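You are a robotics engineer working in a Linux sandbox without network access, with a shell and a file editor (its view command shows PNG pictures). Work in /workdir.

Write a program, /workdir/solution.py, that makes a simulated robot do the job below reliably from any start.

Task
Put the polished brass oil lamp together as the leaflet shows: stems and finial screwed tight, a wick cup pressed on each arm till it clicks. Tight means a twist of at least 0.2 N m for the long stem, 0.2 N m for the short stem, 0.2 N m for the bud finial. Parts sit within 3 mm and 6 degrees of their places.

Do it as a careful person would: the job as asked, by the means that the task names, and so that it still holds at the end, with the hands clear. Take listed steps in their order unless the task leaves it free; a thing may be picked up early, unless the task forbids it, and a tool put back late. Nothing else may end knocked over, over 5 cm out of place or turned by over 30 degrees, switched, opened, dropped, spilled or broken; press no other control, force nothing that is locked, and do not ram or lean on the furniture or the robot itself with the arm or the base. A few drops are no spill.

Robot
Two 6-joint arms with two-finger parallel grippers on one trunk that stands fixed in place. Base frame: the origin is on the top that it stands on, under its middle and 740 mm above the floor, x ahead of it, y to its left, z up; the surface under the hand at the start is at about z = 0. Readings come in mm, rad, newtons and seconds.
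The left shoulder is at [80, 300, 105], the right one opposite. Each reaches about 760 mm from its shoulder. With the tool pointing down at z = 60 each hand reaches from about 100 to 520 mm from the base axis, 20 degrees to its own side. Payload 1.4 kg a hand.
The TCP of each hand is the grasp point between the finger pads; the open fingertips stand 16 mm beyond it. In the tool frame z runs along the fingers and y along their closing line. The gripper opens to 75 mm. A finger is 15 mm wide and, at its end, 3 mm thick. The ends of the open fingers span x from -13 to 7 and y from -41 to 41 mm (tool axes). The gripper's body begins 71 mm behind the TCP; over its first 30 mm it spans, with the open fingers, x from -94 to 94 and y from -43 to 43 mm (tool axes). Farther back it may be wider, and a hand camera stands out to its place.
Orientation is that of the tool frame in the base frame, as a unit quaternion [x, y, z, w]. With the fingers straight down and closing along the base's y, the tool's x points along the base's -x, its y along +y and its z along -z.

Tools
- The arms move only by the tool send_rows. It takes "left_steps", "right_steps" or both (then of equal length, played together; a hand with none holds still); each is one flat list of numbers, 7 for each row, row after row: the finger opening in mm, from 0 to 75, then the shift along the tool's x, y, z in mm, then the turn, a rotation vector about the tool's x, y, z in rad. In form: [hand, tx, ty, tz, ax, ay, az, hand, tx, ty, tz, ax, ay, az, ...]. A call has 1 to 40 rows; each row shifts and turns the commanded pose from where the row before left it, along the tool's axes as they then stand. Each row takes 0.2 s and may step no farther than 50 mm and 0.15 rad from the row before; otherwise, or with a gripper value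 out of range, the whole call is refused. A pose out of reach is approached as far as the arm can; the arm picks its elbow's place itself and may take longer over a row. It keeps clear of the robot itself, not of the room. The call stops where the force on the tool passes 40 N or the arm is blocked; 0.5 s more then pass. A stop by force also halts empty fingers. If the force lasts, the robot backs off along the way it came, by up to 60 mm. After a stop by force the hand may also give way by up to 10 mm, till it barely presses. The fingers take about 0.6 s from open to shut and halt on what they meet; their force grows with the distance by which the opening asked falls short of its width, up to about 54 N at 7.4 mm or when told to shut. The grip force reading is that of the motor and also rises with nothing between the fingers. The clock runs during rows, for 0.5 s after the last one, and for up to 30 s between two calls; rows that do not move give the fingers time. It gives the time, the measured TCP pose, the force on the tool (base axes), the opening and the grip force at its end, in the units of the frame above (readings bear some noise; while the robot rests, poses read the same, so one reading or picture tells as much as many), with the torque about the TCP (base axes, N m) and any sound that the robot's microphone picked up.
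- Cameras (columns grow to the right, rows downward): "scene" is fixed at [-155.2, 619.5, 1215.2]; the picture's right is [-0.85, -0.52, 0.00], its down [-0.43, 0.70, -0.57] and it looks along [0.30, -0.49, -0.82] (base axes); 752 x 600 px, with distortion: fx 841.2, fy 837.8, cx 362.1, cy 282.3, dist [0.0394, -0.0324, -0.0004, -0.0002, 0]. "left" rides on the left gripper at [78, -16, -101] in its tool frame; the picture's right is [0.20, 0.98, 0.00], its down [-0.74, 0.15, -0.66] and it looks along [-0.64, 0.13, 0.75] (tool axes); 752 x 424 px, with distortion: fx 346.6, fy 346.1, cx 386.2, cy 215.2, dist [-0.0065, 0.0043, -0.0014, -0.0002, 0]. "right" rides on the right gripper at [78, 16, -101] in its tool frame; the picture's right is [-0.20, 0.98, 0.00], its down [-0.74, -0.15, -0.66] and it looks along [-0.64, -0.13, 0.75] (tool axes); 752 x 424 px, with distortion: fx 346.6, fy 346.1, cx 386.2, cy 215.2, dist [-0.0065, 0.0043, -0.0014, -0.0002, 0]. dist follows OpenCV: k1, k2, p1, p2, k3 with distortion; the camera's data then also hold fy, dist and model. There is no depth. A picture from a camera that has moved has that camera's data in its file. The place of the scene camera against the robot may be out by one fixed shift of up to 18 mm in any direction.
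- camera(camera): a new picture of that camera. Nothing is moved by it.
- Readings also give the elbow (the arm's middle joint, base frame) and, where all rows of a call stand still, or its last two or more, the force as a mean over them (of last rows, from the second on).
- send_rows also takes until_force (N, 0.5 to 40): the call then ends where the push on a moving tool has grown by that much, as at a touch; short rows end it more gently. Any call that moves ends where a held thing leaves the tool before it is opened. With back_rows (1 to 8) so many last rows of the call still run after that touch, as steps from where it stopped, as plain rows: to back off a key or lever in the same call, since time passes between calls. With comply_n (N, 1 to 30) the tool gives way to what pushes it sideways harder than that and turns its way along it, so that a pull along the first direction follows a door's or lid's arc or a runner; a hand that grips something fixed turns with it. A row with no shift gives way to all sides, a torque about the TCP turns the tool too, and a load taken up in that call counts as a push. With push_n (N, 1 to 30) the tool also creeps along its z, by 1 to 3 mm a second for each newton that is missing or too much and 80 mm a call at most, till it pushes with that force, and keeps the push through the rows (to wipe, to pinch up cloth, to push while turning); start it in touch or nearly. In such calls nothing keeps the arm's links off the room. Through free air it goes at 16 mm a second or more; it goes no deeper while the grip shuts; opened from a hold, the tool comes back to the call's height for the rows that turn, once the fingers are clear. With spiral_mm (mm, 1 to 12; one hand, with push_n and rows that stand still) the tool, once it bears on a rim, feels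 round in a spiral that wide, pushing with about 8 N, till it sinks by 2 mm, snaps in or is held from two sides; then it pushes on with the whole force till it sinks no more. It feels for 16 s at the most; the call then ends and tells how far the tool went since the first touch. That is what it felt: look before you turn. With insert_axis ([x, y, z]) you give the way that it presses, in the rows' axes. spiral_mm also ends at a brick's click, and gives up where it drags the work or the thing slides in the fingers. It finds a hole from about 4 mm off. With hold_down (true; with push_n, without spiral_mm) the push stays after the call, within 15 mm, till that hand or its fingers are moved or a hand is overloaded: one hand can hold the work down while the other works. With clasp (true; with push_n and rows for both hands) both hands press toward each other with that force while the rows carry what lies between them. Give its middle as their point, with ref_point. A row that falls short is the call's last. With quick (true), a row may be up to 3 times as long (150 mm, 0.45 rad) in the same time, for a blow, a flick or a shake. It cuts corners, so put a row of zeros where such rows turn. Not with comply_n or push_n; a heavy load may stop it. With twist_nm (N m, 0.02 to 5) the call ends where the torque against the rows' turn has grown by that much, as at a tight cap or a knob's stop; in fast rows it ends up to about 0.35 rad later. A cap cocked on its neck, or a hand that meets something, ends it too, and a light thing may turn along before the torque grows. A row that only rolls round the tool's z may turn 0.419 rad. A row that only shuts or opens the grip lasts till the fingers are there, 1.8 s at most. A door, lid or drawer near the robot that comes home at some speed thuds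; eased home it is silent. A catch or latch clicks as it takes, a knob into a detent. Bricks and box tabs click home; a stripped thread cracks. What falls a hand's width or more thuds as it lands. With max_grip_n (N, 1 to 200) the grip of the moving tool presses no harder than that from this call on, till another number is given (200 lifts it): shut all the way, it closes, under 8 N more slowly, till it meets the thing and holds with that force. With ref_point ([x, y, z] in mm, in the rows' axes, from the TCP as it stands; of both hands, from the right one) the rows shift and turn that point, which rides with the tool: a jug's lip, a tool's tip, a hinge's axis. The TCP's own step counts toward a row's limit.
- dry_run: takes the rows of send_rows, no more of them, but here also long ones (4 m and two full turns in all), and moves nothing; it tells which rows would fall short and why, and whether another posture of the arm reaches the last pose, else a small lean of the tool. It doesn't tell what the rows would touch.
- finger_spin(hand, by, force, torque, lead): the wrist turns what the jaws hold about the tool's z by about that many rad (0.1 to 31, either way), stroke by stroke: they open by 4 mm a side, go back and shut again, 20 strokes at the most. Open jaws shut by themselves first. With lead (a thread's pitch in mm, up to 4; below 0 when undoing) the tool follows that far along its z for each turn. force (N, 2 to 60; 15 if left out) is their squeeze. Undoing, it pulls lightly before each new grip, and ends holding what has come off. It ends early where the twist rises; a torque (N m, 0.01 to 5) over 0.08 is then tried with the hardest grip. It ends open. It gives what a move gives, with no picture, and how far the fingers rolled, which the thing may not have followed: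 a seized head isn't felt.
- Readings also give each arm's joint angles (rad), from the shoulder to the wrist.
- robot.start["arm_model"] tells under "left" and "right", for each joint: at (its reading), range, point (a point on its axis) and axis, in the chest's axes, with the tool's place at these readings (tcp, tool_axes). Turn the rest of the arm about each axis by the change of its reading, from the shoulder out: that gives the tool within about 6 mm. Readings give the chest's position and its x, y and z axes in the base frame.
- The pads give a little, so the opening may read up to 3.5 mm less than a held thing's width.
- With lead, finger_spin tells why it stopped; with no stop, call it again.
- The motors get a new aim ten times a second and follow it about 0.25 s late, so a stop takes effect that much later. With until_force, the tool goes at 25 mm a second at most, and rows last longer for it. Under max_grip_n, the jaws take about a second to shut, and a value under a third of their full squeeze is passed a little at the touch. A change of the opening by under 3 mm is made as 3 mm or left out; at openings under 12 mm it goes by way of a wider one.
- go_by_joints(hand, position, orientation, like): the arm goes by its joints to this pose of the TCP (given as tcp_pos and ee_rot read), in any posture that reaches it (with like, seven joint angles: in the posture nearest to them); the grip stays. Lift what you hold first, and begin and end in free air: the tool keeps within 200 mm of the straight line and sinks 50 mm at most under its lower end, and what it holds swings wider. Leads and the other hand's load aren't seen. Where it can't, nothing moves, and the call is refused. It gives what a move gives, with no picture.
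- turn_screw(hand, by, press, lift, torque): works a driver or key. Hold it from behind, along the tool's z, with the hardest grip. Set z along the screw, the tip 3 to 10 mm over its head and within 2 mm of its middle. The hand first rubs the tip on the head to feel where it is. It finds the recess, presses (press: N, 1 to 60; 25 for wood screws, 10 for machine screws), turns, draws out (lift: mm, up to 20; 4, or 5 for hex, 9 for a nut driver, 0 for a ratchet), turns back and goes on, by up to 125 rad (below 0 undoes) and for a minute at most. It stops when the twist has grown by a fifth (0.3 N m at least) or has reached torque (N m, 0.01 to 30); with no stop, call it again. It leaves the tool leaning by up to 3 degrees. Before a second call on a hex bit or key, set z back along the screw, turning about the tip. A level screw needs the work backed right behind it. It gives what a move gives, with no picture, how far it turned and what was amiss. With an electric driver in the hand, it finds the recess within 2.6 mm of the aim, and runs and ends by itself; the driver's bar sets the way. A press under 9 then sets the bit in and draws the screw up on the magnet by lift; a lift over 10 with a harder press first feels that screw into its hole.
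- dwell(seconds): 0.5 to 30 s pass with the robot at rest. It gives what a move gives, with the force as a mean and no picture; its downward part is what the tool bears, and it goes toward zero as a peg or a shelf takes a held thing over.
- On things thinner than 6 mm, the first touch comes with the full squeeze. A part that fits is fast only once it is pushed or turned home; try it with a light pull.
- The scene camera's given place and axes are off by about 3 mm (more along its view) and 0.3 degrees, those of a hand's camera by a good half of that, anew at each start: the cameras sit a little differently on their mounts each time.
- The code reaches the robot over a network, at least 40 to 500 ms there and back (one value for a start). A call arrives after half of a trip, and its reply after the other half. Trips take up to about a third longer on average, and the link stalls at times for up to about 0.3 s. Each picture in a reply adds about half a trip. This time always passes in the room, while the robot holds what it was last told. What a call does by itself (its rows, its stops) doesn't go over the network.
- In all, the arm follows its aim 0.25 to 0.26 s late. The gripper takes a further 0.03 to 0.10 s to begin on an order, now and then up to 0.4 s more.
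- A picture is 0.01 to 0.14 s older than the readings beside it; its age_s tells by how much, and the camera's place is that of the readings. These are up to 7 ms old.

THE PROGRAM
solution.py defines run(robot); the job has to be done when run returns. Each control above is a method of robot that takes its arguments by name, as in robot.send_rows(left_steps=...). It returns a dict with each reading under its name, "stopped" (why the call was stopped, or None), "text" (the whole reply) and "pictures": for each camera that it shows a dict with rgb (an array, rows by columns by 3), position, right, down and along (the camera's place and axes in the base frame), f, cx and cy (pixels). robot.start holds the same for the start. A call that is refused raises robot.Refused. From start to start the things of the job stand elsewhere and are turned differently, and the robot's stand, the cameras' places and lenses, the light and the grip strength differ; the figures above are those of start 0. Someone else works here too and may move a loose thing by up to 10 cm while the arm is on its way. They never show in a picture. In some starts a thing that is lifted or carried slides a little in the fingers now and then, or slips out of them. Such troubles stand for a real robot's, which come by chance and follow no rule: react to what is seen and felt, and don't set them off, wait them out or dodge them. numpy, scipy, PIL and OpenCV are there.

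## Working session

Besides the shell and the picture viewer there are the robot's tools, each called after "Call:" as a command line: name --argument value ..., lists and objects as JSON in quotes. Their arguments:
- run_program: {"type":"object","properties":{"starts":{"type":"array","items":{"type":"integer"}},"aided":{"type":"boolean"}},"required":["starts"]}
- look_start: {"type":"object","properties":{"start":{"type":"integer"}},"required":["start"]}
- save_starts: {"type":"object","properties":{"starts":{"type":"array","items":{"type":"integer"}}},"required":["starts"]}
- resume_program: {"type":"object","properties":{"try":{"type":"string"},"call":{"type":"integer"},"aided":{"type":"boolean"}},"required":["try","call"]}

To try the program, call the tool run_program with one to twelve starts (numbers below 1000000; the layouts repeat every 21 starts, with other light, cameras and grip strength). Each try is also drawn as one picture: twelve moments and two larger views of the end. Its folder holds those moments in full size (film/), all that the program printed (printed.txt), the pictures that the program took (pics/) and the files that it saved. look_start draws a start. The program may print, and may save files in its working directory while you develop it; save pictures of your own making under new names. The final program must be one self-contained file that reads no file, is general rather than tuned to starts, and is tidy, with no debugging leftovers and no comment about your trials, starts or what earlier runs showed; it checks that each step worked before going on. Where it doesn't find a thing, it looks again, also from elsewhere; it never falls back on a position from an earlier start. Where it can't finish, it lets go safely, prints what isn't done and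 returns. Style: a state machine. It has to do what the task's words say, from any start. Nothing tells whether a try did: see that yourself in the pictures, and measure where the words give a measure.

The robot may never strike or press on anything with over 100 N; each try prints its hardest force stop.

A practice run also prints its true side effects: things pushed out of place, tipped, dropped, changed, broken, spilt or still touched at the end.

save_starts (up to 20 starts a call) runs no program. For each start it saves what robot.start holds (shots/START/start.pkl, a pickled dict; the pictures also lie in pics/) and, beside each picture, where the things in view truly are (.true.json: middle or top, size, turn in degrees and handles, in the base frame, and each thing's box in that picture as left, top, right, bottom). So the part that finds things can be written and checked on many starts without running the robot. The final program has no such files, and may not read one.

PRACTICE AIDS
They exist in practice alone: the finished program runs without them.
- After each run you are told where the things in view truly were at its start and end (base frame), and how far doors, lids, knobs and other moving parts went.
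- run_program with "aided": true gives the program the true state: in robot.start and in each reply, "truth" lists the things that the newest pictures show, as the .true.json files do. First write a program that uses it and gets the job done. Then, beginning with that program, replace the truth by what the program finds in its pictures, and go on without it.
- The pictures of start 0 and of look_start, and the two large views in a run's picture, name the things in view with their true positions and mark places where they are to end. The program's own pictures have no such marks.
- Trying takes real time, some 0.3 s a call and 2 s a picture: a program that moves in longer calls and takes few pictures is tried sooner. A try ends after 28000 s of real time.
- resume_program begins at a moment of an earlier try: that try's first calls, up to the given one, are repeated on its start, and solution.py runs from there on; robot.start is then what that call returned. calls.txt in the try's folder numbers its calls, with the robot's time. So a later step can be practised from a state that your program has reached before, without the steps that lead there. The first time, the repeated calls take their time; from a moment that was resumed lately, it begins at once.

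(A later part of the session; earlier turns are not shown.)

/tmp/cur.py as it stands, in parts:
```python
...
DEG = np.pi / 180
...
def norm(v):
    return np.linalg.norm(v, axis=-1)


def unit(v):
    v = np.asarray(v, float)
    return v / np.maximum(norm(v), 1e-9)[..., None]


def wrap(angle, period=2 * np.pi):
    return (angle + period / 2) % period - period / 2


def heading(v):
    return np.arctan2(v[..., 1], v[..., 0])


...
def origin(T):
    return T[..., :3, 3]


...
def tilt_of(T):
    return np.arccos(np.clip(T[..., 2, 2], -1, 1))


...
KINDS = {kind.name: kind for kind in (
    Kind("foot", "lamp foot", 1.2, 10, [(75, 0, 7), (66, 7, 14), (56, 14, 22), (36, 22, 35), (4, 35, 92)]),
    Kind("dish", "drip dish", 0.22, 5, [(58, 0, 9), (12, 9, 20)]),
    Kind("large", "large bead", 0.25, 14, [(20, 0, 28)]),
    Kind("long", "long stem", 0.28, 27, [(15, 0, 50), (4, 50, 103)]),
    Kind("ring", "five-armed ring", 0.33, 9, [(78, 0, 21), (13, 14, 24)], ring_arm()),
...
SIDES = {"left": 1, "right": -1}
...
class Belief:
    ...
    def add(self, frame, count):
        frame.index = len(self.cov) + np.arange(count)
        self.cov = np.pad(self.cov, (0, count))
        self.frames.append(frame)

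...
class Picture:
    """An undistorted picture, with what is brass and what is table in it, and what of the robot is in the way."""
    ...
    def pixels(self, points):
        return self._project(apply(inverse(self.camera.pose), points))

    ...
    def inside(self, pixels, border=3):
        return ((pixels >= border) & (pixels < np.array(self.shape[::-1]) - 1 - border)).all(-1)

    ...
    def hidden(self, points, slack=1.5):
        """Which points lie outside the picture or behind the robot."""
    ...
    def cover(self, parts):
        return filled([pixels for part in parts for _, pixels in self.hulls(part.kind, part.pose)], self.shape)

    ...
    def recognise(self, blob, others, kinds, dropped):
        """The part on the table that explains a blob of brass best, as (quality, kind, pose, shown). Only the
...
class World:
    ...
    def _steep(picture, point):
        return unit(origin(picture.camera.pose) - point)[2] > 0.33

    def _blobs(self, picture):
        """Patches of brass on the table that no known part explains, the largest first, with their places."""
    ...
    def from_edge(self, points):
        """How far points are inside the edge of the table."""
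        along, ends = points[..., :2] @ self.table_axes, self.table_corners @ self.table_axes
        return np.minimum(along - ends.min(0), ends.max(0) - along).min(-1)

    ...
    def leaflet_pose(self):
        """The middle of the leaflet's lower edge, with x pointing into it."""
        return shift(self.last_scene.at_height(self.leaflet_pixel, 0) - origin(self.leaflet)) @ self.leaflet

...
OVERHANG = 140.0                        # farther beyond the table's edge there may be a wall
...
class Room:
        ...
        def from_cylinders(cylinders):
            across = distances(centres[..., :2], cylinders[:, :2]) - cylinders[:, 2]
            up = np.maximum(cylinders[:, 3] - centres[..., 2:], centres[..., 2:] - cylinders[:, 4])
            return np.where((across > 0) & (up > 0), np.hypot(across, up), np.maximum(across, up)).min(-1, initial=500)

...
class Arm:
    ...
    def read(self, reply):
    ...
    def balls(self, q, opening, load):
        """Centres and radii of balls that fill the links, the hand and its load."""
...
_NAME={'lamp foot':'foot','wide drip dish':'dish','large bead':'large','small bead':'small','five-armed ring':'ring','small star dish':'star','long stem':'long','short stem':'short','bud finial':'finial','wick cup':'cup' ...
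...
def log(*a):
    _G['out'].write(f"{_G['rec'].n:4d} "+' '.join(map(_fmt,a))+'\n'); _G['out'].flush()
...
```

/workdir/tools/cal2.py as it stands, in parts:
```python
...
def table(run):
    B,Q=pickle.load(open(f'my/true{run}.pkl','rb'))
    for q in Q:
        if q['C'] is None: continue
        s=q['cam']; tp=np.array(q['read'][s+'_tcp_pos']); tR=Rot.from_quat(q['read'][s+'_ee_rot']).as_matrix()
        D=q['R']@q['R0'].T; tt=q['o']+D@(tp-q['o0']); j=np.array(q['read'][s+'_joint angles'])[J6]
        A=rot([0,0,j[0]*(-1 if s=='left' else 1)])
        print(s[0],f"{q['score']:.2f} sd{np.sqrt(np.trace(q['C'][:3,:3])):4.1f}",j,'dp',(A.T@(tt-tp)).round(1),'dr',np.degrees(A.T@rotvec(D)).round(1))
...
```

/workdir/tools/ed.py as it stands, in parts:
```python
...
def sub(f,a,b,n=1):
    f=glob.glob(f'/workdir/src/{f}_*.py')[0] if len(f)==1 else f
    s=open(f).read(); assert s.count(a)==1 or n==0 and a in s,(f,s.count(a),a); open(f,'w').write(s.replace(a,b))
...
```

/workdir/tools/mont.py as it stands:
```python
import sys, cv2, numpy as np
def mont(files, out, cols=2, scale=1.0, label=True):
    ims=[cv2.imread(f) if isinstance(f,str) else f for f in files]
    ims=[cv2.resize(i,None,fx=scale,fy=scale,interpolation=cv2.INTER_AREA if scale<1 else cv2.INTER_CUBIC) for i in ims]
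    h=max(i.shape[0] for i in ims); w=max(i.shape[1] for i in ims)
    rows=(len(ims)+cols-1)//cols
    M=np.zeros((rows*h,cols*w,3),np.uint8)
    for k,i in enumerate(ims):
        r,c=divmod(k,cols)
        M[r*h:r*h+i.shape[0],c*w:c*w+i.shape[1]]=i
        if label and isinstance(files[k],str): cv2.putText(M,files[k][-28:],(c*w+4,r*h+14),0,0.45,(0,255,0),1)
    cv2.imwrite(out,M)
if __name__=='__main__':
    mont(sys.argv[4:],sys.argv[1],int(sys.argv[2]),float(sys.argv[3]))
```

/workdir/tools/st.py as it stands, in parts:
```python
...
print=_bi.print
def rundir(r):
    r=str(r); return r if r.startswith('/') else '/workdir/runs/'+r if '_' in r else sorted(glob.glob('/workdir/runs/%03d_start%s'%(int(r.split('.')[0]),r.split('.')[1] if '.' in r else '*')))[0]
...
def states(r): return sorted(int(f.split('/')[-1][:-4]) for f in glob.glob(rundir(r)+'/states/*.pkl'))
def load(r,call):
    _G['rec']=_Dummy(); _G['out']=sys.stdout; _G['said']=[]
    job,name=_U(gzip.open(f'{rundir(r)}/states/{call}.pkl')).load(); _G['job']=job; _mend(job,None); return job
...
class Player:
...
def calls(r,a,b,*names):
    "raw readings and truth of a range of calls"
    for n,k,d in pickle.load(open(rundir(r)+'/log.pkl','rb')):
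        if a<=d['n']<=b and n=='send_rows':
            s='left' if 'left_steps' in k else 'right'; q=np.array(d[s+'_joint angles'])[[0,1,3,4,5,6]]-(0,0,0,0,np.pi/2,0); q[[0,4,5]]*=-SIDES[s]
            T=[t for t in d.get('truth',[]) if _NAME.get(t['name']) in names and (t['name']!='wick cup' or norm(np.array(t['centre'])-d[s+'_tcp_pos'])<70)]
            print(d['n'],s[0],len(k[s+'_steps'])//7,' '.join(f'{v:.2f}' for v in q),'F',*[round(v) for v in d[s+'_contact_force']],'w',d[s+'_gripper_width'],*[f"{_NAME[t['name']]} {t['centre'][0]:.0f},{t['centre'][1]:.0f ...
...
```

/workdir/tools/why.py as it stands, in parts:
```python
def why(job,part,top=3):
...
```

View /workdir/my/m1.png

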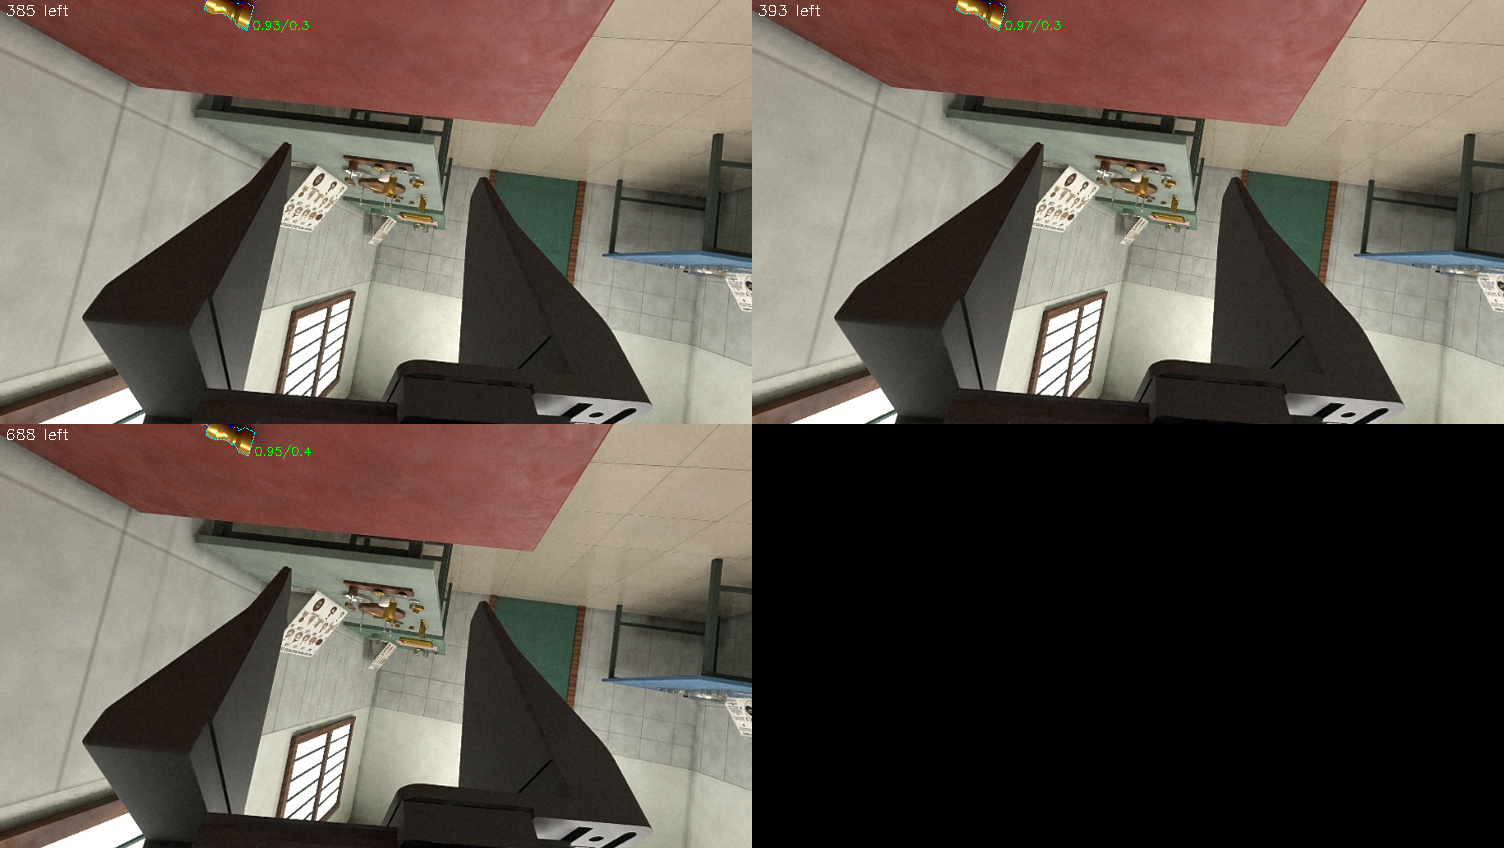

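```bash
cd /workdir && python tools/st.py 45.47 383 384 379 686 >/dev/null 2>&1; tools/py <<'E'
exec(open('tools/why.py').read())
r='45.47'
L=pickle.load(open(rundir(r)+'/log.pkl','rb'))
for k,a,d in L:
    if d['n'] in (378,380,381,386,388,389,681,683,684) and k=='send_rows':
        print(d['n'],len(a.get('right_steps',[]))//7,d['right_tcp_pos'],d['stopped'])
        if d['stopped']: print(d.get('text','')[:700])
E
```

```text
378 3 [322.9, -453.0, 55.0] None
380 6 [393.9, -419.2, 54.9] stopped in row 6 (right hand): the arm was blocked; the commanded pose is now the measured one
t: 716.3
left_tcp_pos: [251.1, 389.2, 259.5]
left_ee_rot: [-0.198, 0.902, 0.084, 0.374]
left_contact_force: [-0.1, -0.4, -0.8]
left_wrist_torque: [-0.01, -0.02, 0.06]
left_gripper_width: 74.6
left_gripper_force: 0.0
left_joint angles: [-0.436, -0.634, 0.0, 1.845, 1.143, 1.569, -0.005]
left_elbow: [-64.0, 241.9, 318.0]
right_tcp_pos: [393.9, -419.2, 54.9]
right_ee_rot: [-0.147, 0.987, 0.013, 0.063]
right_contact_force: [-0.1, -0.1, 0.5]
right_wrist_torque: [-0.01, 0.03, 0.03]
right_gripper_width: 74.6
right_gripper_force: 0.1
right_joint angles: [-0.309, 0.382, 0.0, 1.63, 1.026, 1.492, -0.602]
right_elbow: [173.0, -336.0, 349.9]
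right joints allow a turn about the tool's z of: [2.793, -1.396]
381 3 [376.6, -431.7, 54.2] None
386 14 [252.1, -387.7, 260.8] None
388 17 [380.8, -442.4, 135.3] stopped in row 17 (right hand): the arm was blocked (forearm on something outside); the commanded pose is now the measured one
t: 728.0
left_tcp_pos: [251.3, 390.2, 259.0]
left_ee_rot: [-0.198, 0.902, 0.084, 0.374]
left_contact_force: [0.4, 1.2, 0.7]
left_wrist_torque: [0.02, 0.01, 0.01]
left_gripper_width: 74.6
left_gripper_force: 0.0
left_joint angles: [-0.442, -0.634, 0.0, 1.847, 1.141, 1.567, -0.009]
left_elbow: [-62.9, 241.9, 318.0]
right_tcp_pos: [380.8, -442.4, 135.3]
right_ee_rot: [-0.274, 0.959, 0.011, 0.068]
right_contact_force: [1.7, 0.5, 2.1]
right_wrist_torque: [0.04, -0.02, 0.05]
right_gripper_width: 74.6
right_gripper_force: 0.0
right_joint angles: [-0.367, 0.319, 0.0, 1.396, 1.332, 1.47, -0.916]
right_elbow: [155.9, -337.1, 355.8]
right joints allow a turn about the tool's z of: [3.142, -1.047]
the r
389 3 [382.6, -442.0, 145.4] None
681 9 [288.7, -456.0, 47.0] None
683 9 [365.6, -469.3, 65.1] stopped in row 6 (right hand): the force on the tool passed its limit at 40 N (the readings are from after the stop); the commanded pose is now the measured one
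t: 1403.3
left_tcp_pos: [249.5, 388.1, 260.1]
left_ee_rot: [-0.197, 0.903, 0.083, 0.372]
left_contact_force: [-0.1, -0.3, -0.2]
left_wrist_torque: [0.01, 0.0, 0.02]
left_gripper_width: 74.6
left_gripper_force: 0.0
left_joint angles: [-0.433, -0.634, 0.0, 1.838, 1.155, 1.573, -0.005]
left_elbow: [-64.1, 243.1, 318.1]
right_tcp_pos: [365.6, -469.3, 65.1]
right_ee_rot: [-0.394, 0.916, 0.016, 0.072]
right_contact_force: [-1.2, 0.7, 0.3]
right_wrist_torque: [0.01, 0.01, -0.03]
right_gripper_width: 74.6
right_gripper_force: 0.1
right_joint angles: [-0.449, 0.297, 0.0, 1.705, 1.068, 1.442, -1.258]
right_elbow: [147.0, -341.9, 358.0]
right joints allow a turn about the tool's z of: [3.491, -0.698]
t
684 2 [346.5, -466.6, 63.8] None
```

View /workdir/my/m1.png

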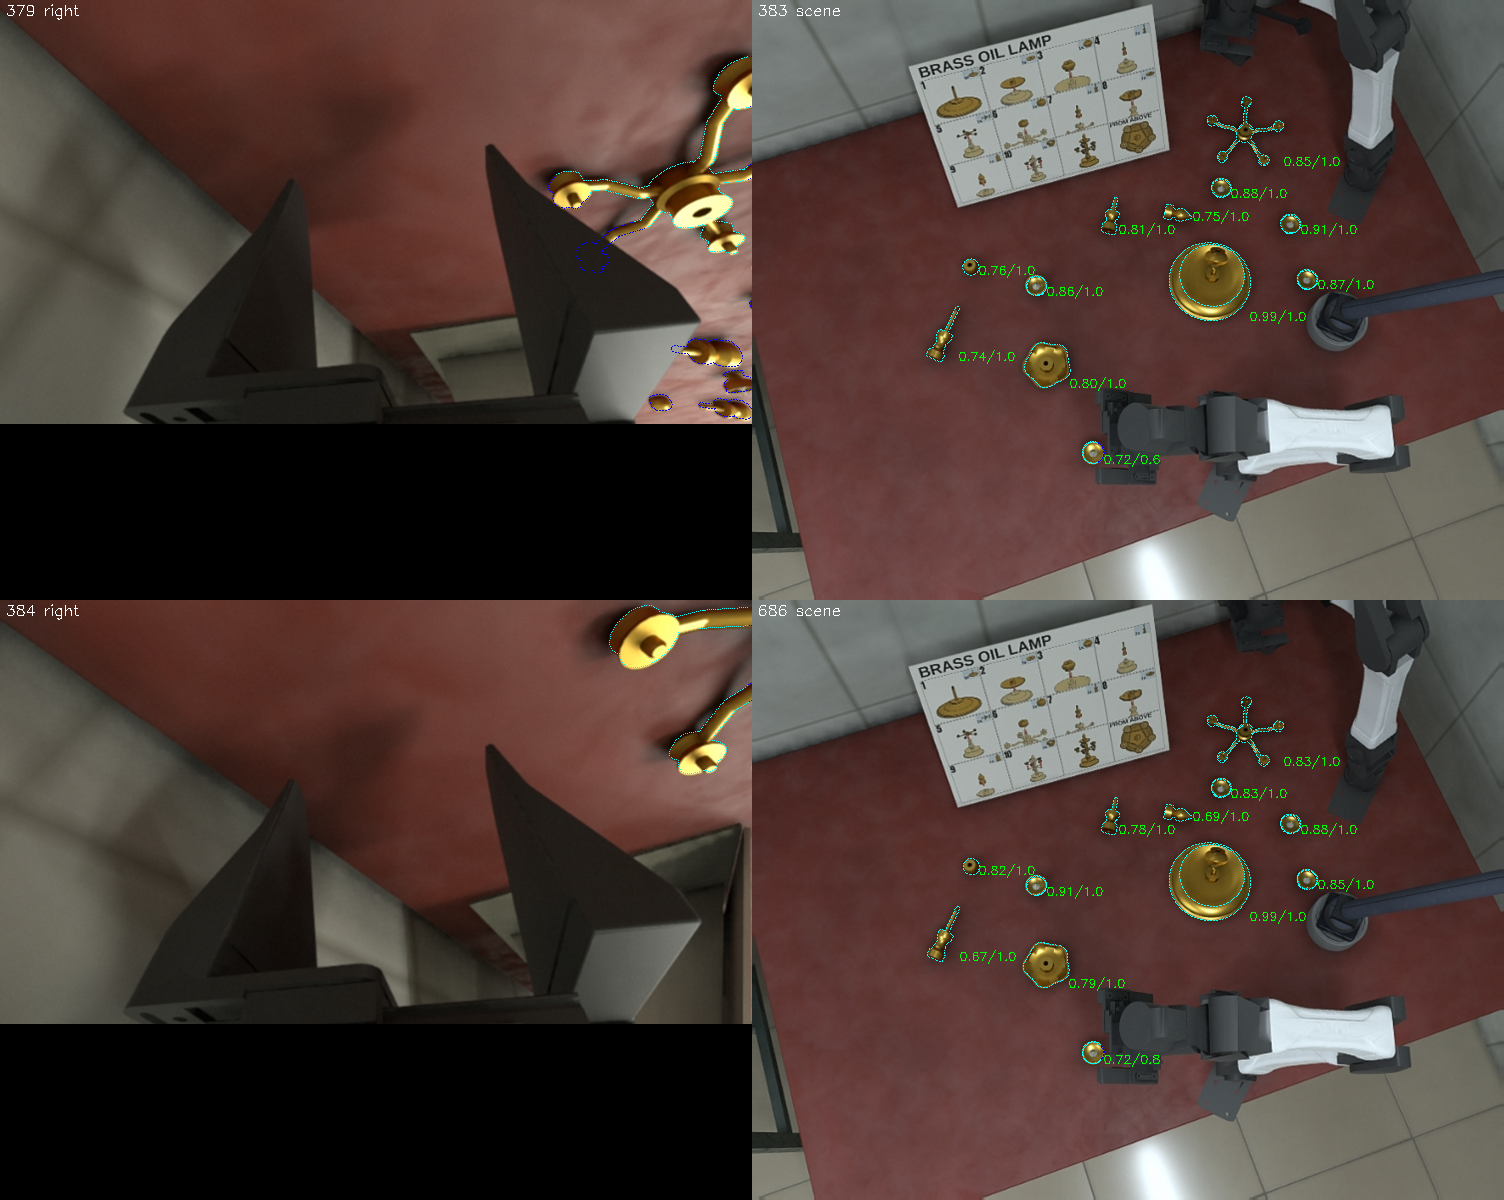

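```bash
cd /workdir
ls runs | tr '\n' ' ' | cut -c1-3000; echo; ls tools; cat tools/py
```

```text
003_start20 004_start0 005_start0 006_start0 007_start0 008_start0 009_start0 010_start0 011_start0 012_start0 013_start0 014_start0 015_start0 016_start0 017_start0 018_start0 019_start0 020_start0 021_start1 021_start11 021_start2 021_start20 021_start4 021_start8 022_start0 023_start0 024_start0 025_start0 025_start1 025_start3 025_start4 026_start0 027_start0 028_start0 029_start0 030_start1 030_start10 030_start11 030_start2 030_start20 030_start3 030_start4 030_start5 030_start6 030_start7 030_start8 030_start9 031_start10 031_start12 031_start13 031_start14 031_start2 031_start20 031_start3 031_start4 031_start5 031_start6 031_start7 031_start8 032_start14 032_start15 032_start16 032_start17 032_start18 032_start19 032_start21 032_start22 032_start30 032_start5 032_start7 032_start8 033_start23 033_start24 033_start25 033_start26 033_start27 033_start28 033_start29 033_start31 033_start32 033_start33 033_start35 033_start36 034_start24 034_start29 034_start33 034_start34 034_start35 034_start37 034_start38 034_start39 035_start40 035_start41 035_start42 035_start43 035_start44 035_start45 035_start46 035_start47 035_start48 035_start49 035_start50 035_start51 036_start42 036_start44 036_start46 036_start47 037_start0 037_start1 037_start10 037_start14 037_start20 037_start3 037_start6 037_start9 038_start44 038_start5 038_start6 038_start8 039_start52 039_start53 039_start54 039_start55 039_start56 039_start57 039_start58 039_start59 039_start60 039_start61 039_start62 039_start63 040_start42 040_start52 040_start54 040_start55 040_start60 040_start62 041_start42 041_start43 041_start45 041_start52 041_start54 041_start55 041_start60 041_start62 042_start42 043_start45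 044_start45 045_start44 045_start46 045_start47 045_start49 045_start50 045_start53 

armov.py
build.py
cal0.py
cal1.py
cal2.py
cal3.py
cover.py
crops.py
det.py
det2.py
e
ed.py
edgestat.py
fake.py
feed.py
hyper.py
km1.py
kmock.py
layouts.py
ld.py
lg.py
mock.py
mont.py
moves.py
py
rect.py
refeed.py
shapefit.py
st.py
tr
track0.py
trackall.sh
turns.py
twists.py
why.py
wrap.py
zoom.py
zoomfit.py
#!/bin/bash
# runs stdin with everything of st.py in scope
(echo "exec(open('/workdir/tools/st.py').read().split('if __name__')[0])"; cat) > /tmp/snip_$$.py; python /tmp/snip_$$.py "$@"; rm /tmp/snip_$$.py
```

```bash
cd /workdir && tools/py <<'E'
import glob,os
exec(open('tools/why.py').read())
done=set()
for d in sorted(glob.glob('runs/03[1-8]_*')+glob.glob('runs/04[015]_*'),reverse=True):
    r=d.split('/')[1]; s=int(r.split('start')[1]); name='%d.%d'%(int(r[:3]),s)
    if s%21 in done or not os.path.exists(d+'/log.pkl') or not os.path.isdir(d+'/states'): continue
    try:
        st=states(name); job=load(name,st[min(len(st)-1,25)]); w=job.world
        L=pickle.load(open(d+'/log.pkl','rb'))
    except Exception as e:
        continue
    done.add(s%21)
    lp=w.leaflet_pose(); ax=lp[:2,0]
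    normals=np.vstack([w.table_axes.T,-w.table_axes.T]); n=normals[(normals@ax).argmax()]
    edge=(w.table_corners@n).max(); near_=(w.table_corners@n).min()
    t=np.array([-n[1],n[0]])
    tr=[x for k,_,dd in L if 'truth' in dd for x in dd['truth'] if x['name']=='leaflet'][:1]
    worst=999
    for arm in job.arms:
        Q=np.array([dd[arm.side+'_joint angles'] for k,_,dd in L if k=='send_rows' and 'left_tcp_pos' in dd])[:,[0,1,3,4,5,6]]-(0,0,0,0,np.pi/2,0); Q[:,[0,4,5]]*=-SIDES[arm.side]
        c,rr=arm.balls(Q,75,None); worst=min(worst,(edge-c[...,:2]@n-rr).min())
    print(name,s%21,'leaf yaw %.0f true %s edge yaw %.0f'%(heading(ax)/DEG,tr and tr[0]['yaw']+90,heading(n)/DEG),'far %.0f near %.0f behind leaflet front %.0f'%(edge,near_,edge-origin(lp)[:2]@n),'ends %.0f %.0f'%((w.table_corners@t).min(),(w.table_corners@t).max()),'closest %.0f'%worst)
E
```

```text
45.53 11 leaf yaw -1 true 1.0 edge yaw 0 far 810 near -90 behind leaflet front 213 ends -660 650 closest 144
45.50 8 leaf yaw -2 true -2.0 edge yaw -1 far 845 near -93 behind leaflet front 266 ends -860 458 closest 185
45.49 7 leaf yaw -2 true -1.0 edge yaw 0 far 770 near -150 behind leaflet front 236 ends -500 810 closest 173
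45.47 5 leaf yaw -48 true -48.0 edge yaw -45 far 665 near -240 behind leaflet front 235 ends -297 1004 closest -24
45.46 4 leaf yaw -44 true -45.0 edge yaw -45 far 615 near -290 behind leaflet front 238 ends -262 1061 closest -1
45.44 2 leaf yaw -1 true -2.0 edge yaw 0 far 810 near -90 behind leaflet front 218 ends -540 760 closest 143
41.62 20 leaf yaw -45 true -46.0 edge yaw -45 far 672 near -240 behind leaflet front 240 ends -318 1011 closest 53
41.60 18 leaf yaw 0 true -1.0 edge yaw 0 far 820 near -80 behind leaflet front 269 ends -440 860 closest 209
41.55 13 leaf yaw 1 true 0.0 edge yaw 0 far 820 near -90 behind leaflet front 223 ends -540 760 closest 206
41.54 12 leaf yaw 2 true 4.0 edge yaw 0 far 820 near -100 behind leaflet front 228 ends -670 650 closest 247
41.52 10 leaf yaw 3 true 4.0 edge yaw 0 far 810 near -90 behind leaflet front 246 ends -570 700 closest 262
41.45 3 leaf yaw -4 true -3.0 edge yaw 0 far 810 near -90 behind leaflet front 244 ends -460 780 closest 205
41.43 1 leaf yaw 1 true 0.0 edge yaw 0 far 810 near -90 behind leaflet front 234 ends -460 850 closest 180
41.42 0 leaf yaw 2 true 2.0 edge yaw 0 far 820 near -80 behind leaflet front 234 ends -710 580 closest 195
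38.6 6 leaf yaw 2 true 0.0 edge yaw 0 far 820 near -60 behind leaflet front 215 ends -430 850 closest 219
37.9 9 leaf yaw 0 true 0.0 edge yaw 0 far 820 near -80 behind leaflet front 211 ends -650 660 closest 151
37.14 14 leaf yaw 3 true 2.0 edge yaw 0 far 820 near -90 behind leaflet front 252 ends -550 770 closest 173
34.38 17 leaf yaw 1 true 2.0 edge yaw 0 far 830 near -80 behind leaflet front 258 ends -520 770 closest 240
34.37 16 leaf yaw -1 true -1.0 edge yaw 0 far 820 near -90 behind leaflet front 237 ends -530 640 closest 264
33.36 15 leaf yaw -3 true -1.0 edge yaw 0 far 810 near -90 behind leaflet front 217 ends -550 750 closest 229
32.19 19 leaf yaw -2 true -1.0 edge yaw 0 far 810 near -90 behind leaflet front 210 ends -430 880 closest 192
```

```bash
cd /workdir && cat tools/e | head -30; grep -n "OVERHANG\|from_edge" src/*.py tools/*.py; cat tools/kmock.py | head -120
```

```text
#!/bin/bash
(cat /workdir/tools/ed.py; cat) | python -
src/e_world.py:143:                    and self.from_edge(place) > -150 and self._steep(picture, place)):
src/e_world.py:216:    def from_edge(self, points):
src/f_arm.py:3:OVERHANG = 140.0                        # farther beyond the table's edge there may be a wall
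src/f_arm.py:80:        walls = self.arm.world.from_edge(centres) + OVERHANG
src/g_plan.py:174:    good = (gap > 25) & (world.from_edge(spots) > radius + 40)
src/g_plan.py:192:    cost[room.arm.world.from_edge(ends) < radius + 40] = np.inf
src/h_job.py:119:                                  & ((x < -15) | (np.abs(y) > LEAFLET_WIDTH / 2)) & (world.from_edge(places) > 0)]
tools/kmock.py:19:        if (distances(cy[:,:2],ob[:,:2])-cy[:,2:3]-ob[:,2]).min()>margin and (np.maximum(-L[:,0],np.abs(L[:,1])-210)-cy[:,2]).min()>margin and (W.from_edge(cy)-cy[:,2]).min()>20 and 130<reach<max(620,distances(c[None,:2],STAND[3:,:2]).min()):
"kinematic mock of the whole job with perfect sight: python tools/kmock.py FROM TO [moves] [drops] [v]"
exec(open('/workdir/tools/st.py').read().split('if __name__')[0])
exec(open('/workdir/tools/fake.py').read()); exec(open('/workdir/tools/why.py').read())
_real=World.look
def msend(self,path,**o):
    job=_G['job']; _G['rec'].n+=1; _G['rows']+=len(path); q=np.clip(path[-1],JOINT_MIN+.01,JOINT_MAX-.01)
    self.goal=self.sent=path[-1]; self.width=self.opening if self.opening>5 else GRIPS[(job.part or job.world.foot).kind.name].width
    self.hand.follow(q,round(self.width))
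    if norm(self.push)>15: self.heard+='snap'
    if self.load and self.load in _G['drop'] and self.load.centre[2]>_G['drop'][self.load]:
        p=self.load; del _G['drop'][p]; self.width=0; _G['fallen'].append((p.kind,p.centre)); raise Slipped('mock slip '+p.kind.name)
    return 'twist_nm' in o
def place(W,p,c,lo,hi,rest,rng,margin):
    for k in range(300):
        P=spin('z',rng.uniform(0,7))@spin('y',rest.tilt); P=shift((c+towards(rng.uniform(0,7))*rng.uniform(lo,hi+k/3)-P[:3,2]*p.kind.height/2)*(1,1,0)+rest.height*Z)@P
        cy=np.array(part_cylinders(p.kind,P)); ob=np.vstack([STAND]+[x for o in W.parts if o is not p and not o.parent for x in part_cylinders(o.kind,o.pose)])
        L=apply(inverse(W.leaflet_pose()),np.c_[cy[:,:2],0*cy[:,0]]); m=apply(P,p.kind.height/2*Z)
        reach=distances(m[None,:2],STAND[3:,:2]).min()
        if (distances(cy[:,:2],ob[:,:2])-cy[:,2:3]-ob[:,2]).min()>margin and (np.maximum(-L[:,0],np.abs(L[:,1])-210)-cy[:,2]).min()>margin and (W.from_edge(cy)-cy[:,2]).min()>20 and 130<reach<max(620,distances(c[None,:2],STAND[3:,:2]).min()):
            p.put(None,P,[1]*6); log('MOCK',p.kind.name,c,'->',p.centre,round(rest.tilt/DEG)); return
def mlook(W,name):
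    job=_G['job']; _G['rec'].n+=1; rng=_G['rng']
    if job.part in _G['move'] and not job.part.parent and norm(origin(job.arm.hand.pose)-job.part.centre)<120:
        _G['move'].remove(job.part); place(W,job.part,job.part.centre,50,100,rest_of(job.part.kind,job.part.pose),rng,10)
    while _G['fallen']:
        k,c=_G['fallen'].pop(); p=Part(W.belief,k,np.eye(4),[1]*6); p.sure=True; W.parts.append(p)
        place(W,p,c,0,45,k.rests[rng.integers(len(k.rests))] if k.name in('cup','large','small') else k.usual_rest,rng,1)
    for p in W.parts: p.sure=True
    W.unseen=W.unseen[:0]; W.leads=[]
    return list(W.parts)
_forget=World.forget
def mforget(W,p):
    if World.look is mlook and not p.parent: _G['fallen'].append((p.kind,p.centre+70*unit((p.centre-W.foot.centre)*(1,1,0))))
    _forget(W,p)
World.forget=mforget
def trial(n,moves,drops,verbose=False):
    World.look=_real; job=fake(n%21); W=job.world; rng=np.random.default_rng(n); World.look=mlook; Arm.send=msend
    for k in set(ORDER):
        while len(W.loose(KINDS[k]))<ORDER.count(k):
            p=Part(W.belief,KINDS[k],np.eye(4),[1]*6); p.sure=True; W.parts.append(p); place(W,p,np.array([170,150.,0]),0,60,p.kind.usual_rest,rng,25)
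    L=W.loose(); _G.update(rng=rng,rows=0,fallen=[],move=[L[i] for i in rng.permutation(13)[:moves]],drop={L[i]:rng.uniform(35,80) for i in rng.permutation(13)[:drops]},replay=1,cpu=time.process_time(),f0=0)
    if verbose: _G['out']=sys.stdout
    for a in job.arms: a.send([a.resting()])
    state=job.take_stock; OPTS.update(fails=moves+drops+4)
    try:
        while state: state=job.step(state)
    except _Stop: pass
    return job
if __name__=='__main__':
    _print=print
    def print(*a): log('PRINT',*a); _G['said'].append(' '.join(map(str,a)))
    A=[int(a) for a in sys.argv[1:] if a.isdigit()]+[0,0]
    for n in range(A[0],A[1]):
        job=trial(n,A[2],A[3],'v' in sys.argv); said=Counter(s for s in _G['said'] if 'not where' not in s and 'mock' not in s)
        txt='' if 'v' in sys.argv else _G['out'].getvalue()
        _print(n,'OK' if not job.todo else f'FAIL {len(job.todo)} {job.part and (job.part.kind.name,job.part.centre.round(),round(tilt_of(job.part.pose)/DEG))}','puts',txt.count('STATE put_down'),'cpu',round(time.process_time()-_G['cpu']),dict(said) or '',flush=True)
```

```bash
cd /workdir && cat tools/st.py; tools/tr 45.47 200 307 | cut -c1-200 | grep -v "look [rls] n=" | head -70
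```

```text
"load(run,call) -> job from a state pickle, with the current src; replay(run,from,to,hook) with that run's own code"
import os; os.environ['OMP_NUM_THREADS']=os.environ['OPENBLAS_NUM_THREADS']='1'
import sys,glob,gzip,pickle,time,io; sys.path[:0]=['/workdir','/workdir/tools']
from mont import mont
_code=''.join(open(f).read().rstrip()+'\n\n\n' for f in sorted(glob.glob('/workdir/src/*.py')))+'OPTS={}\n'+open('/workdir/tools/wrap.py').read()
open('/tmp/cur.py','w').write(_code); exec(compile(_code,'/tmp/cur.py','exec'))
print=_bi.print
def rundir(r):
    r=str(r); return r if r.startswith('/') else '/workdir/runs/'+r if '_' in r else sorted(glob.glob('/workdir/runs/%03d_start%s'%(int(r.split('.')[0]),r.split('.')[1] if '.' in r else '*')))[0]
class _Dummy:
    n=0; last={}
    class Refused(Exception): pass
def states(r): return sorted(int(f.split('/')[-1][:-4]) for f in glob.glob(rundir(r)+'/states/*.pkl'))
def load(r,call):
    _G['rec']=_Dummy(); _G['out']=sys.stdout; _G['said']=[]
    job,name=_U(gzip.open(f'{rundir(r)}/states/{call}.pkl')).load(); _G['job']=job; _mend(job,None); return job
def draw(pic,parts,notes={}):
    im=pic.rgb[:,:,::-1].astype(np.uint8).copy()
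    for b in parts:
        P,n=pic.outline(b.kind,b.pose)
        if not len(P): continue
        h=pic.hidden(P); U=pic.pixels(P); ins=pic.inside(U,0)
        for u,hh in zip(U[ins],h[ins]): im[int(round(u[1])),int(round(u[0]))]=(255,0,0) if hh else (255,255,0)
        if b in notes and ins.any(): cv2.putText(im,notes[b],tuple(int(v) for v in U[ins].max(0)),0,.4,(0,255,0))
    return im
class Player:
    "answers with the logged replies"
    class Refused(Exception): pass
    def __init__(s,r,n,end):
        s.dir=rundir(r); L=pickle.load(open(s.dir+'/log.pkl','rb')); s.n=n; s.end=end; s.first=L[0][2]['n']; s.start=s.last=[e for e in L if e[2]['n']==n and e[0]!='refused'][0][2]
        s.L=[e for e in L[1:] if e[2]['n']>n or e[0]=='refused' and e[2]['n']>=n]
        fs=sorted((f for f in glob.glob(s.dir+'/pics/*.png') if '/000_' not in f),key=lambda f:int(f.split('/')[-1].split('_')[0])); ns=[e[2]['n'] for e in L if e[0]=='camera']
        s.files=dict(zip(ns,fs[len(fs)-len(ns):]))
    def __getattr__(s,name):
        def g(**kw):
            if not s.L or s.n>=s.end: raise _Stop
            n,k,d=s.L.pop(0)
            if n=='refused': raise s.Refused(d['text'])
            while name=='camera' and n!='camera':
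                if 'left_tcp_pos' in d:
                    for a in _G['job'].arms: a.read(d)
                n,k,d=s.L.pop(0)
            if n=='camera' and name!='camera': s.L.insert(0,(n,k,d)); return s.moved
            s.n=d['n']; s.last=d
            if n=='camera':
                c=k['camera']; assert c==kw['camera'],(s.n,c); d=dict(d,pictures={c:dict(d['pictures'][c],rgb=cv2.imread(s.files[s.n])[:,:,::-1].copy())})
            else: s.moved=d
            return d
        return g
def replay(r,calls,start=None,quiet=True,hook=None):
    start=max(n for n in states(r) if n<min(calls)) if start is None else start
    _G.update(rec=Player(r,start,max(calls)),out=io.StringIO() if quiet else sys.stdout,said=[],replay=1,cpu=0,f0=0); ims=[]
    def onlook(W,name):
        if _G['rec'].n in calls:
            ims.append(draw(_G['pic'],W.parts,{p:f'{f.score:.2f}/{f.shown:.1f}' for p,f in _G['fits'].items() if f.score})); cv2.putText(ims[-1],f"{_G['rec'].n} {name}",(5,15),0,.5,(255,255,255))
            if hook: hook(W,_G['pic'])
    _G['onlook']=onlook
    job,name=_U(gzip.open(f'{rundir(r)}/states/{start}.pkl')).load(); _G['job']=job; state=getattr(job,name); _G['rec'].moved=job.arm.reply
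    try:
        while state: state=job.step(state)
    except _Stop: pass
    return job,ims
def calls(r,a,b,*names):
    "raw readings and truth of a range of calls"
    for n,k,d in pickle.load(open(rundir(r)+'/log.pkl','rb')):
        if a<=d['n']<=b and n=='send_rows':
            s='left' if 'left_steps' in k else 'right'; q=np.array(d[s+'_joint angles'])[[0,1,3,4,5,6]]-(0,0,0,0,np.pi/2,0); q[[0,4,5]]*=-SIDES[s]
            T=[t for t in d.get('truth',[]) if _NAME.get(t['name']) in names and (t['name']!='wick cup' or norm(np.array(t['centre'])-d[s+'_tcp_pos'])<70)]
            print(d['n'],s[0],len(k[s+'_steps'])//7,' '.join(f'{v:.2f}' for v in q),'F',*[round(v) for v in d[s+'_contact_force']],'w',d[s+'_gripper_width'],*[f"{_NAME[t['name']]} {t['centre'][0]:.0f},{t['centre'][1]:.0f},{t['foot_top_z'][0]:.0f} y{t['yaw']:.0f} t{t['tilt']}" for t in T])
if __name__=='__main__':
    job,ims=replay(sys.argv[1],[int(a) for a in sys.argv[2:] if a.isdigit()],quiet='v' not in sys.argv); mont(ims,'/workdir/my/m1.png',min(2,len(ims)))
 206 STATE pick large t=
 206 grasp large [363.8 226.3 14. ] left 35 0.44 True lean -0.00
 219 STATE fit large t=
 219 fit cost 1.23
 225 align True [-1.7 2.8 17.4] 1.10
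 229 align True [-0.7 -0.1 -1.2] 0.49
 230 enter [2.9 -4.7 -0.5]
 231 enter [4.2 -6.3 -0.4]
 232 enter [4.4 -5.6 -1.1]
 234 pull 13.11
 240 align True [3.1 1.4 11. ] 0.36
 245 align True [-0.3 0.1 -0.8] 1.62
 246 enter [1.4 -4.3 -1.8]
 247 enter [3.1 -5.9 -1.2]
 248 enter [2.7 -6.3 -1.2]
 250 pull 15.04
 255 align True [0.9 1.4 9.7] 2.68
 259 align True [0.8 1.4 -0.2] 0.84
 268 align True [-1.1 -0.3 -1.2] 0.87
 273 align True [0.7 0.4 0.8] 0.36
 277 align True [0.2 0.2 -0.3] 0.15
 278 enter [2.1 -2.9 -2.5]
 279 enter [2.5 -3.8 -3.1]
 280 enter [3.1 -4.8 -3. ]
 282 pull 14.77
 287 align True [3. -3.1 10.8] 0.09
 292 align True [0.6 0.4 -1. ] 1.87
 293 enter [2. -3.5 -3.4]
 294 enter [1.7 -4.1 -3.7]
 294 STATE lower large t=497.8
 295 lowered [6.4 -13.5 8.9]
 297 STATE step_back large t=502.1
 298 STATE check large t=503.9
 306 PRINT check: the large bead is not on the lamp
 306 STATE recover t=
 307 STATE choose t=513.7
```

```bash
cd /workdir && cat tools/ed.py && tools/e <<'E'
sub('e','''    def from_edge(self, points):
        """How far points are inside the edge of the table."""
        along, ends = points[..., :2] @ self.table_axes, self.table_corners @ self.table_axes
        return np.minimum(along - ends.min(0), ends.max(0) - along).min(-1)
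''','''    def from_edge(self, points, beyond=0.0):
        """How far points are inside the edges of the table, or of lines that far beyond them."""
        outward = np.c_[self.table_axes, -self.table_axes]
        return ((self.table_corners @ outward).max(0) + beyond - points[..., :2] @ outward).min(-1)

    def from_walls(self, points):
        """How far points are from where a wall may be: right behind the leaflet's side of the table, and farther
        out on the other sides."""
        behind_leaflet = self.leaflet[:2, 0] @ np.c_[self.table_axes, -self.table_axes] > 0.8
        return self.from_edge(points, np.where(behind_leaflet, 10, 140))
''')
sub('f','''OVERHANG = 140.0                        # farther beyond the table's edge there may be a wall
''','')
sub('f','''        walls = self.arm.world.from_edge(centres) + OVERHANG
        gaps = np.min([from_cylinders(self.things), table, stand, leaflet, walls], 0)''','''        gaps = np.min([from_cylinders(self.things), table, stand, leaflet, self.arm.world.from_walls(centres)], 0)''')
E
python tools/st.py 45.47 209 213 218 228 229 259 >/dev/null 2>&1; tools/py <<'E'
calls('45.47',206,234,'large')
E
```

```text
import glob
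def sub(f,a,b,n=1):
    f=glob.glob(f'/workdir/src/{f}_*.py')[0] if len(f)==1 else f
    s=open(f).read(); assert s.count(a)==1 or n==0 and a in s,(f,s.count(a),a); open(f,'w').write(s.replace(a,b))
def between(f,a,z,b):
    "replaces from a up to (not including) z"
    f=glob.glob(f'/workdir/src/{f}_*.py')[0] if len(f)==1 else f
    s=open(f).read(); assert s.count(a)==1,(f,s.count(a),a); i=s.index(a); j=s.index(z,i+len(a)) if z else len(s); open(f,'w').write(s[:i]+b+s[j:])
207 l 6 -0.44 -0.21 2.21 0.68 -0.17 -0.44 F 1 -2 0 w 75.0 large 363,226,0 y-66 t180
208 l 4 -0.39 -0.18 2.30 0.49 -0.34 -0.49 F 1 1 2 w 75.0 large 363,226,0 y-66 t180
210 l 2 -0.38 -0.15 2.32 0.44 -0.35 -0.50 F 0 0 1 w 62.1 large 363,226,0 y-66 t180
212 l 6 -0.36 -0.07 2.39 0.28 -0.34 -0.47 F 1 0 -1 w 62.1 large 363,226,0 y-66 t180
213 l 1 -0.36 -0.07 2.39 0.28 -0.34 -0.47 F 0 0 0 w 62.1 large 363,226,0 y-66 t180
214 l 1 -0.36 -0.07 2.39 0.28 -0.33 -0.47 F -3 1 -1 w 62.1 large 363,226,0 y-66 t180
216 l 1 -0.36 -0.07 2.39 0.28 -0.34 -0.48 F 0 1 0 w 62.1 large 363,226,0 y-66 t180
217 l 1 -0.36 -0.07 2.39 0.28 -0.34 -0.48 F -1 -1 -1 w 39.8 large 363,226,0 y-66 t180
218 l 4 -0.38 -0.17 2.30 0.48 -0.35 -0.50 F 1 1 -2 w 39.8 large 353,225,41 y-66 t180
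220 l 10 -0.57 -0.20 2.03 0.73 -0.07 -0.10 F -1 2 -2 w 39.8 large 326,139,112 y-105 t177
221 l 8 -1.01 -0.20 2.05 0.64 -0.00 0.01 F -1 1 -2 w 39.8 large 235,24,114 y-137 t179
222 r 30 0.44 -0.00 2.02 1.05 -0.85 -1.47 F 1 -1 0 w 74.6 large 235,24,114 y-137 t179
226 l 4 -1.01 -0.20 2.11 0.55 0.00 0.02 F -1 0 -1 w 39.8 large 236,20,99 y-138 t177
227 l 1 -1.01 -0.20 2.13 0.54 0.00 0.02 F 2 -3 0 w 39.8 large 236,21,95 y-138 t177
230 l 8 -1.01 -0.20 2.16 0.47 0.01 0.02 F 0 -1 3 w 39.8 large 240,17,90 y-138 t176
231 l 24 -1.00 -0.20 2.16 0.46 0.01 0.02 F 0 0 1 w 39.8 large 242,16,90 y-137 t177
232 l 24 -1.00 -0.20 2.17 0.46 0.01 0.02 F 0 1 1 w 39.6 large 242,17,90 y-137 t179
233 l 1 -1.00 -0.20 2.17 0.45 0.01 0.02 F 0 1 -3 w 39.6 large 244,15,92 y-137 t179
234 l 3 -0.99 -0.21 2.15 0.41 0.02 0.03 F 0 0 -2 w 39.6 large 250,6,104 y-137 t176
```

View /workdir/my/m1.png

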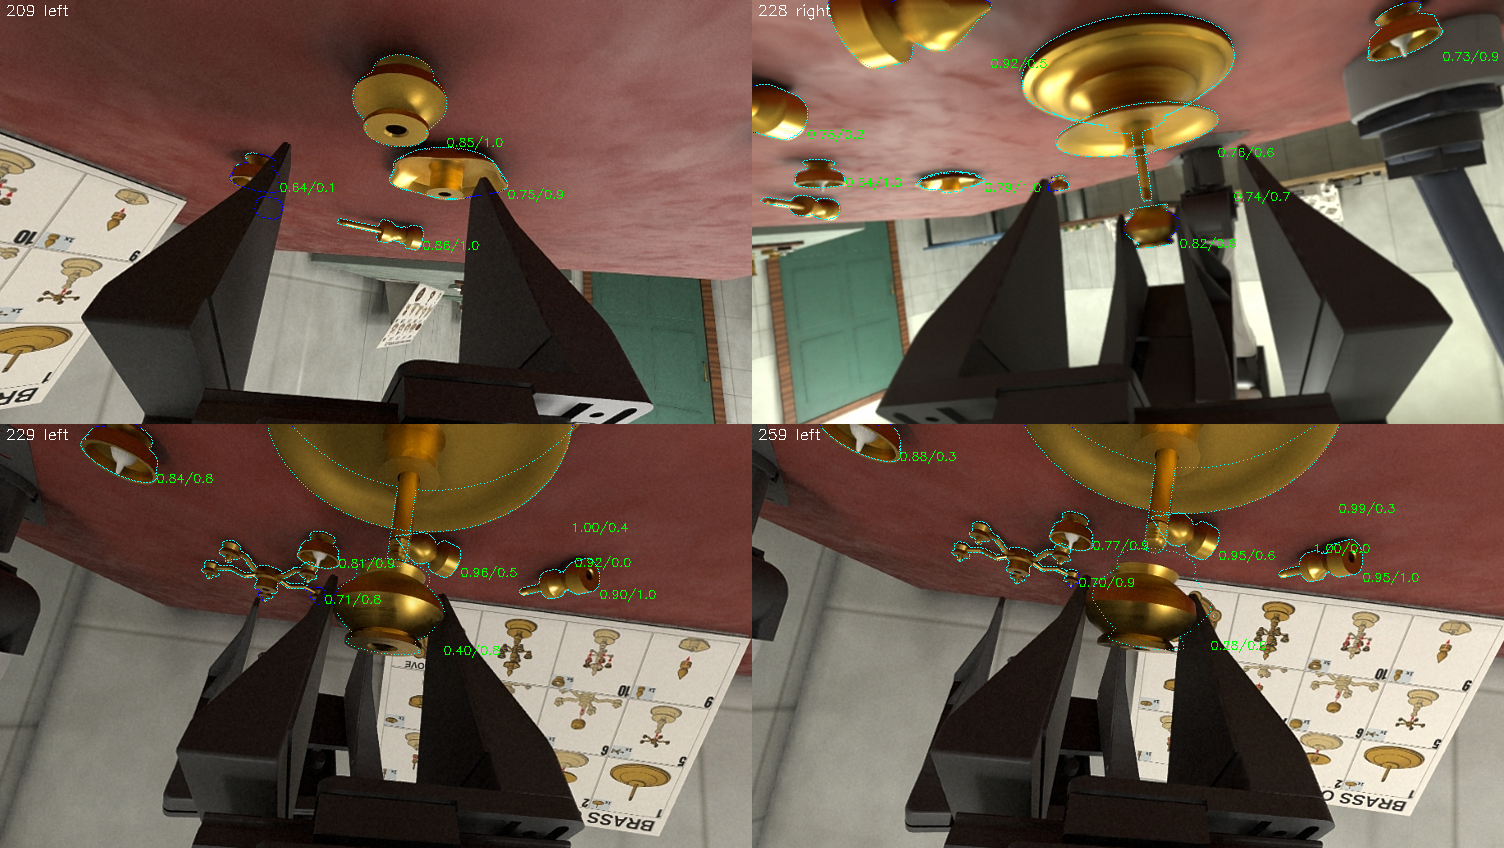

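```bash
cd /workdir && cat > tools/beads.py <<'E'
"python tools/beads.py KIND RUN.START...: recogniser on the pictures that show that part on the table"
exec(open('/workdir/tools/st.py').read().split('if __name__')[0])
name=sys.argv[1]; K=KINDS[name]
def cases(r):
    L=pickle.load(open(rundir(r)+'/log.pkl','rb')); S=states(r); P=Player(r,S[0],10**9); job=None; cur=None; truth=None; lastmove=None
    for nm,k,d in L:
        if 'left_tcp_pos' in d: lastmove=d
        if nm!='camera': continue
        T=[t for t in d.get('truth',[]) if _NAME.get(t['name'])==name and t['foot_top_z'][0]<2 and t['centre'][2]<23]
        if not T or min(d2 for d2 in (lastmove['left_gripper_width'],lastmove['right_gripper_width']))<45: continue
        yield d['n'],k['camera'],T[0],lastmove,d,S,P
if __name__=='__main__':
  for r in sys.argv[2:]:
    cur=None; seen=Counter()
    for n,c,t,mv,d,S,P in cases(r):
        s=max([k for k in S if k<n],default=None)
        if s is None or n<60: continue
        if s!=cur: job=load(r,s); cur=s
        W=job.world
        for a in job.arms: a.read(mv)
        cam=W.scene_camera if c=='scene' else W.hands[c].camera
        centre=np.array(t['centre']); det=d['pictures'][c]['f']/norm(centre-origin(cam.pose))
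        key=(t['tilt'],*(centre//8),round(np.log(det)*4),c)
        if det*K.size<36 or seen[key]>=1: continue
        pic=Picture(dict(d['pictures'][c],rgb=cv2.imread(P.files[n])[:,:,::-1].copy()),cam,list(W.hands.values()))
        if not pic.inside(pic.pixels(centre),20) or pic.hidden(centre[None])[0] or not W._steep(pic,centre): continue
        seen[key]+=1
        keep=W.parts; W.parts=[p for p in keep if p.kind is not K and p.sure]
        for blob,place in W._blobs(pic):
            if norm((place-centre)[:2])<30:
                q,kind,pose,shown=pic.recognise(blob,pic.cover(W.parts),list(KINDS.values())[1:],{K})
                if kind: print(r,n,c[0],'det %.1f el %.0f'%(det,np.arcsin(unit(origin(cam.pose)-centre)[2])/DEG),'true',t['tilt'],'->',kind.name,round(tilt_of(pose)/DEG),'q %.2f sh %.2f'%(q,shown),'dyaw %.0f'%(wrap(heading(pose[:3,2])-t['yaw']*DEG)/DEG) if 10<t['tilt']<170 else '', 'SURE' if q>.82 and shown>.85 else '','' if kind is K and abs(tilt_of(pose)/DEG-t['tilt'])<15 else 'WRONG',flush=True)
                break
        W.parts=keep
E
tools/py <<'E'
for n in ('large','small'):
    k=KINDS[n]; points=np.vstack(k.pieces); section=np.unique(np.c_[norm(points[:, :2]), points[:, 2]].round(1), axis=0); section=np.vstack([section,section*(-1,1)])
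    hull = section[ConvexHull(section).vertices]
    for a, b in zip(hull, np.roll(hull, -1, 0)):
        along = unit(b - a)
        if along[1]>=0: print(n,a,b,'tilt %.0f h %.1f'%(abs(heading(along))/DEG,a[0]*along[1]-a[1]*along[0]),'t %.1f of %.1f'%(((0,k.balance)-a)@along,norm(b-a)))
E
```

```text
large [13.1 28. ] [-13.1  28. ] tilt 180 h 28.0 t 13.1 of 26.2
large [-13.8   0. ] [13.8  0. ] tilt 0 h -0.0 t 13.8 of 27.6
large [13.8  0. ] [20.  11.5] tilt 62 h 12.1 t 5.8 of 13.1
large [20.  11.5] [20.5 12.7] tilt 67 h 14.0 t -5.4 of 1.3
large [20.5 12.7] [20.3 15.2] tilt 95 h 21.4 t 2.9 of 2.5
large [20.3 15.2] [13.1 28. ] tilt 119 h 25.1 t 8.9 of 14.7
small [11.1 19.9] [-11.1  19.9] tilt 180 h 19.9 t 11.1 of 22.2
small [-10.9   0. ] [10.9  0. ] tilt 0 h -0.0 t 10.9 of 21.8
small [10.9  0. ] [14.   3.9] tilt 52 h 8.5 t 1.0 of 5.0
small [14.   3.9] [14.9  9.8] tilt 81 h 13.3 t 3.9 of 6.0
small [14.9  9.8] [14.5 14. ] tilt 95 h 15.8 t 1.6 of 4.2
small [14.5 14. ] [11.1 19.9] tilt 120 h 19.6 t 3.8 of 6.8
```

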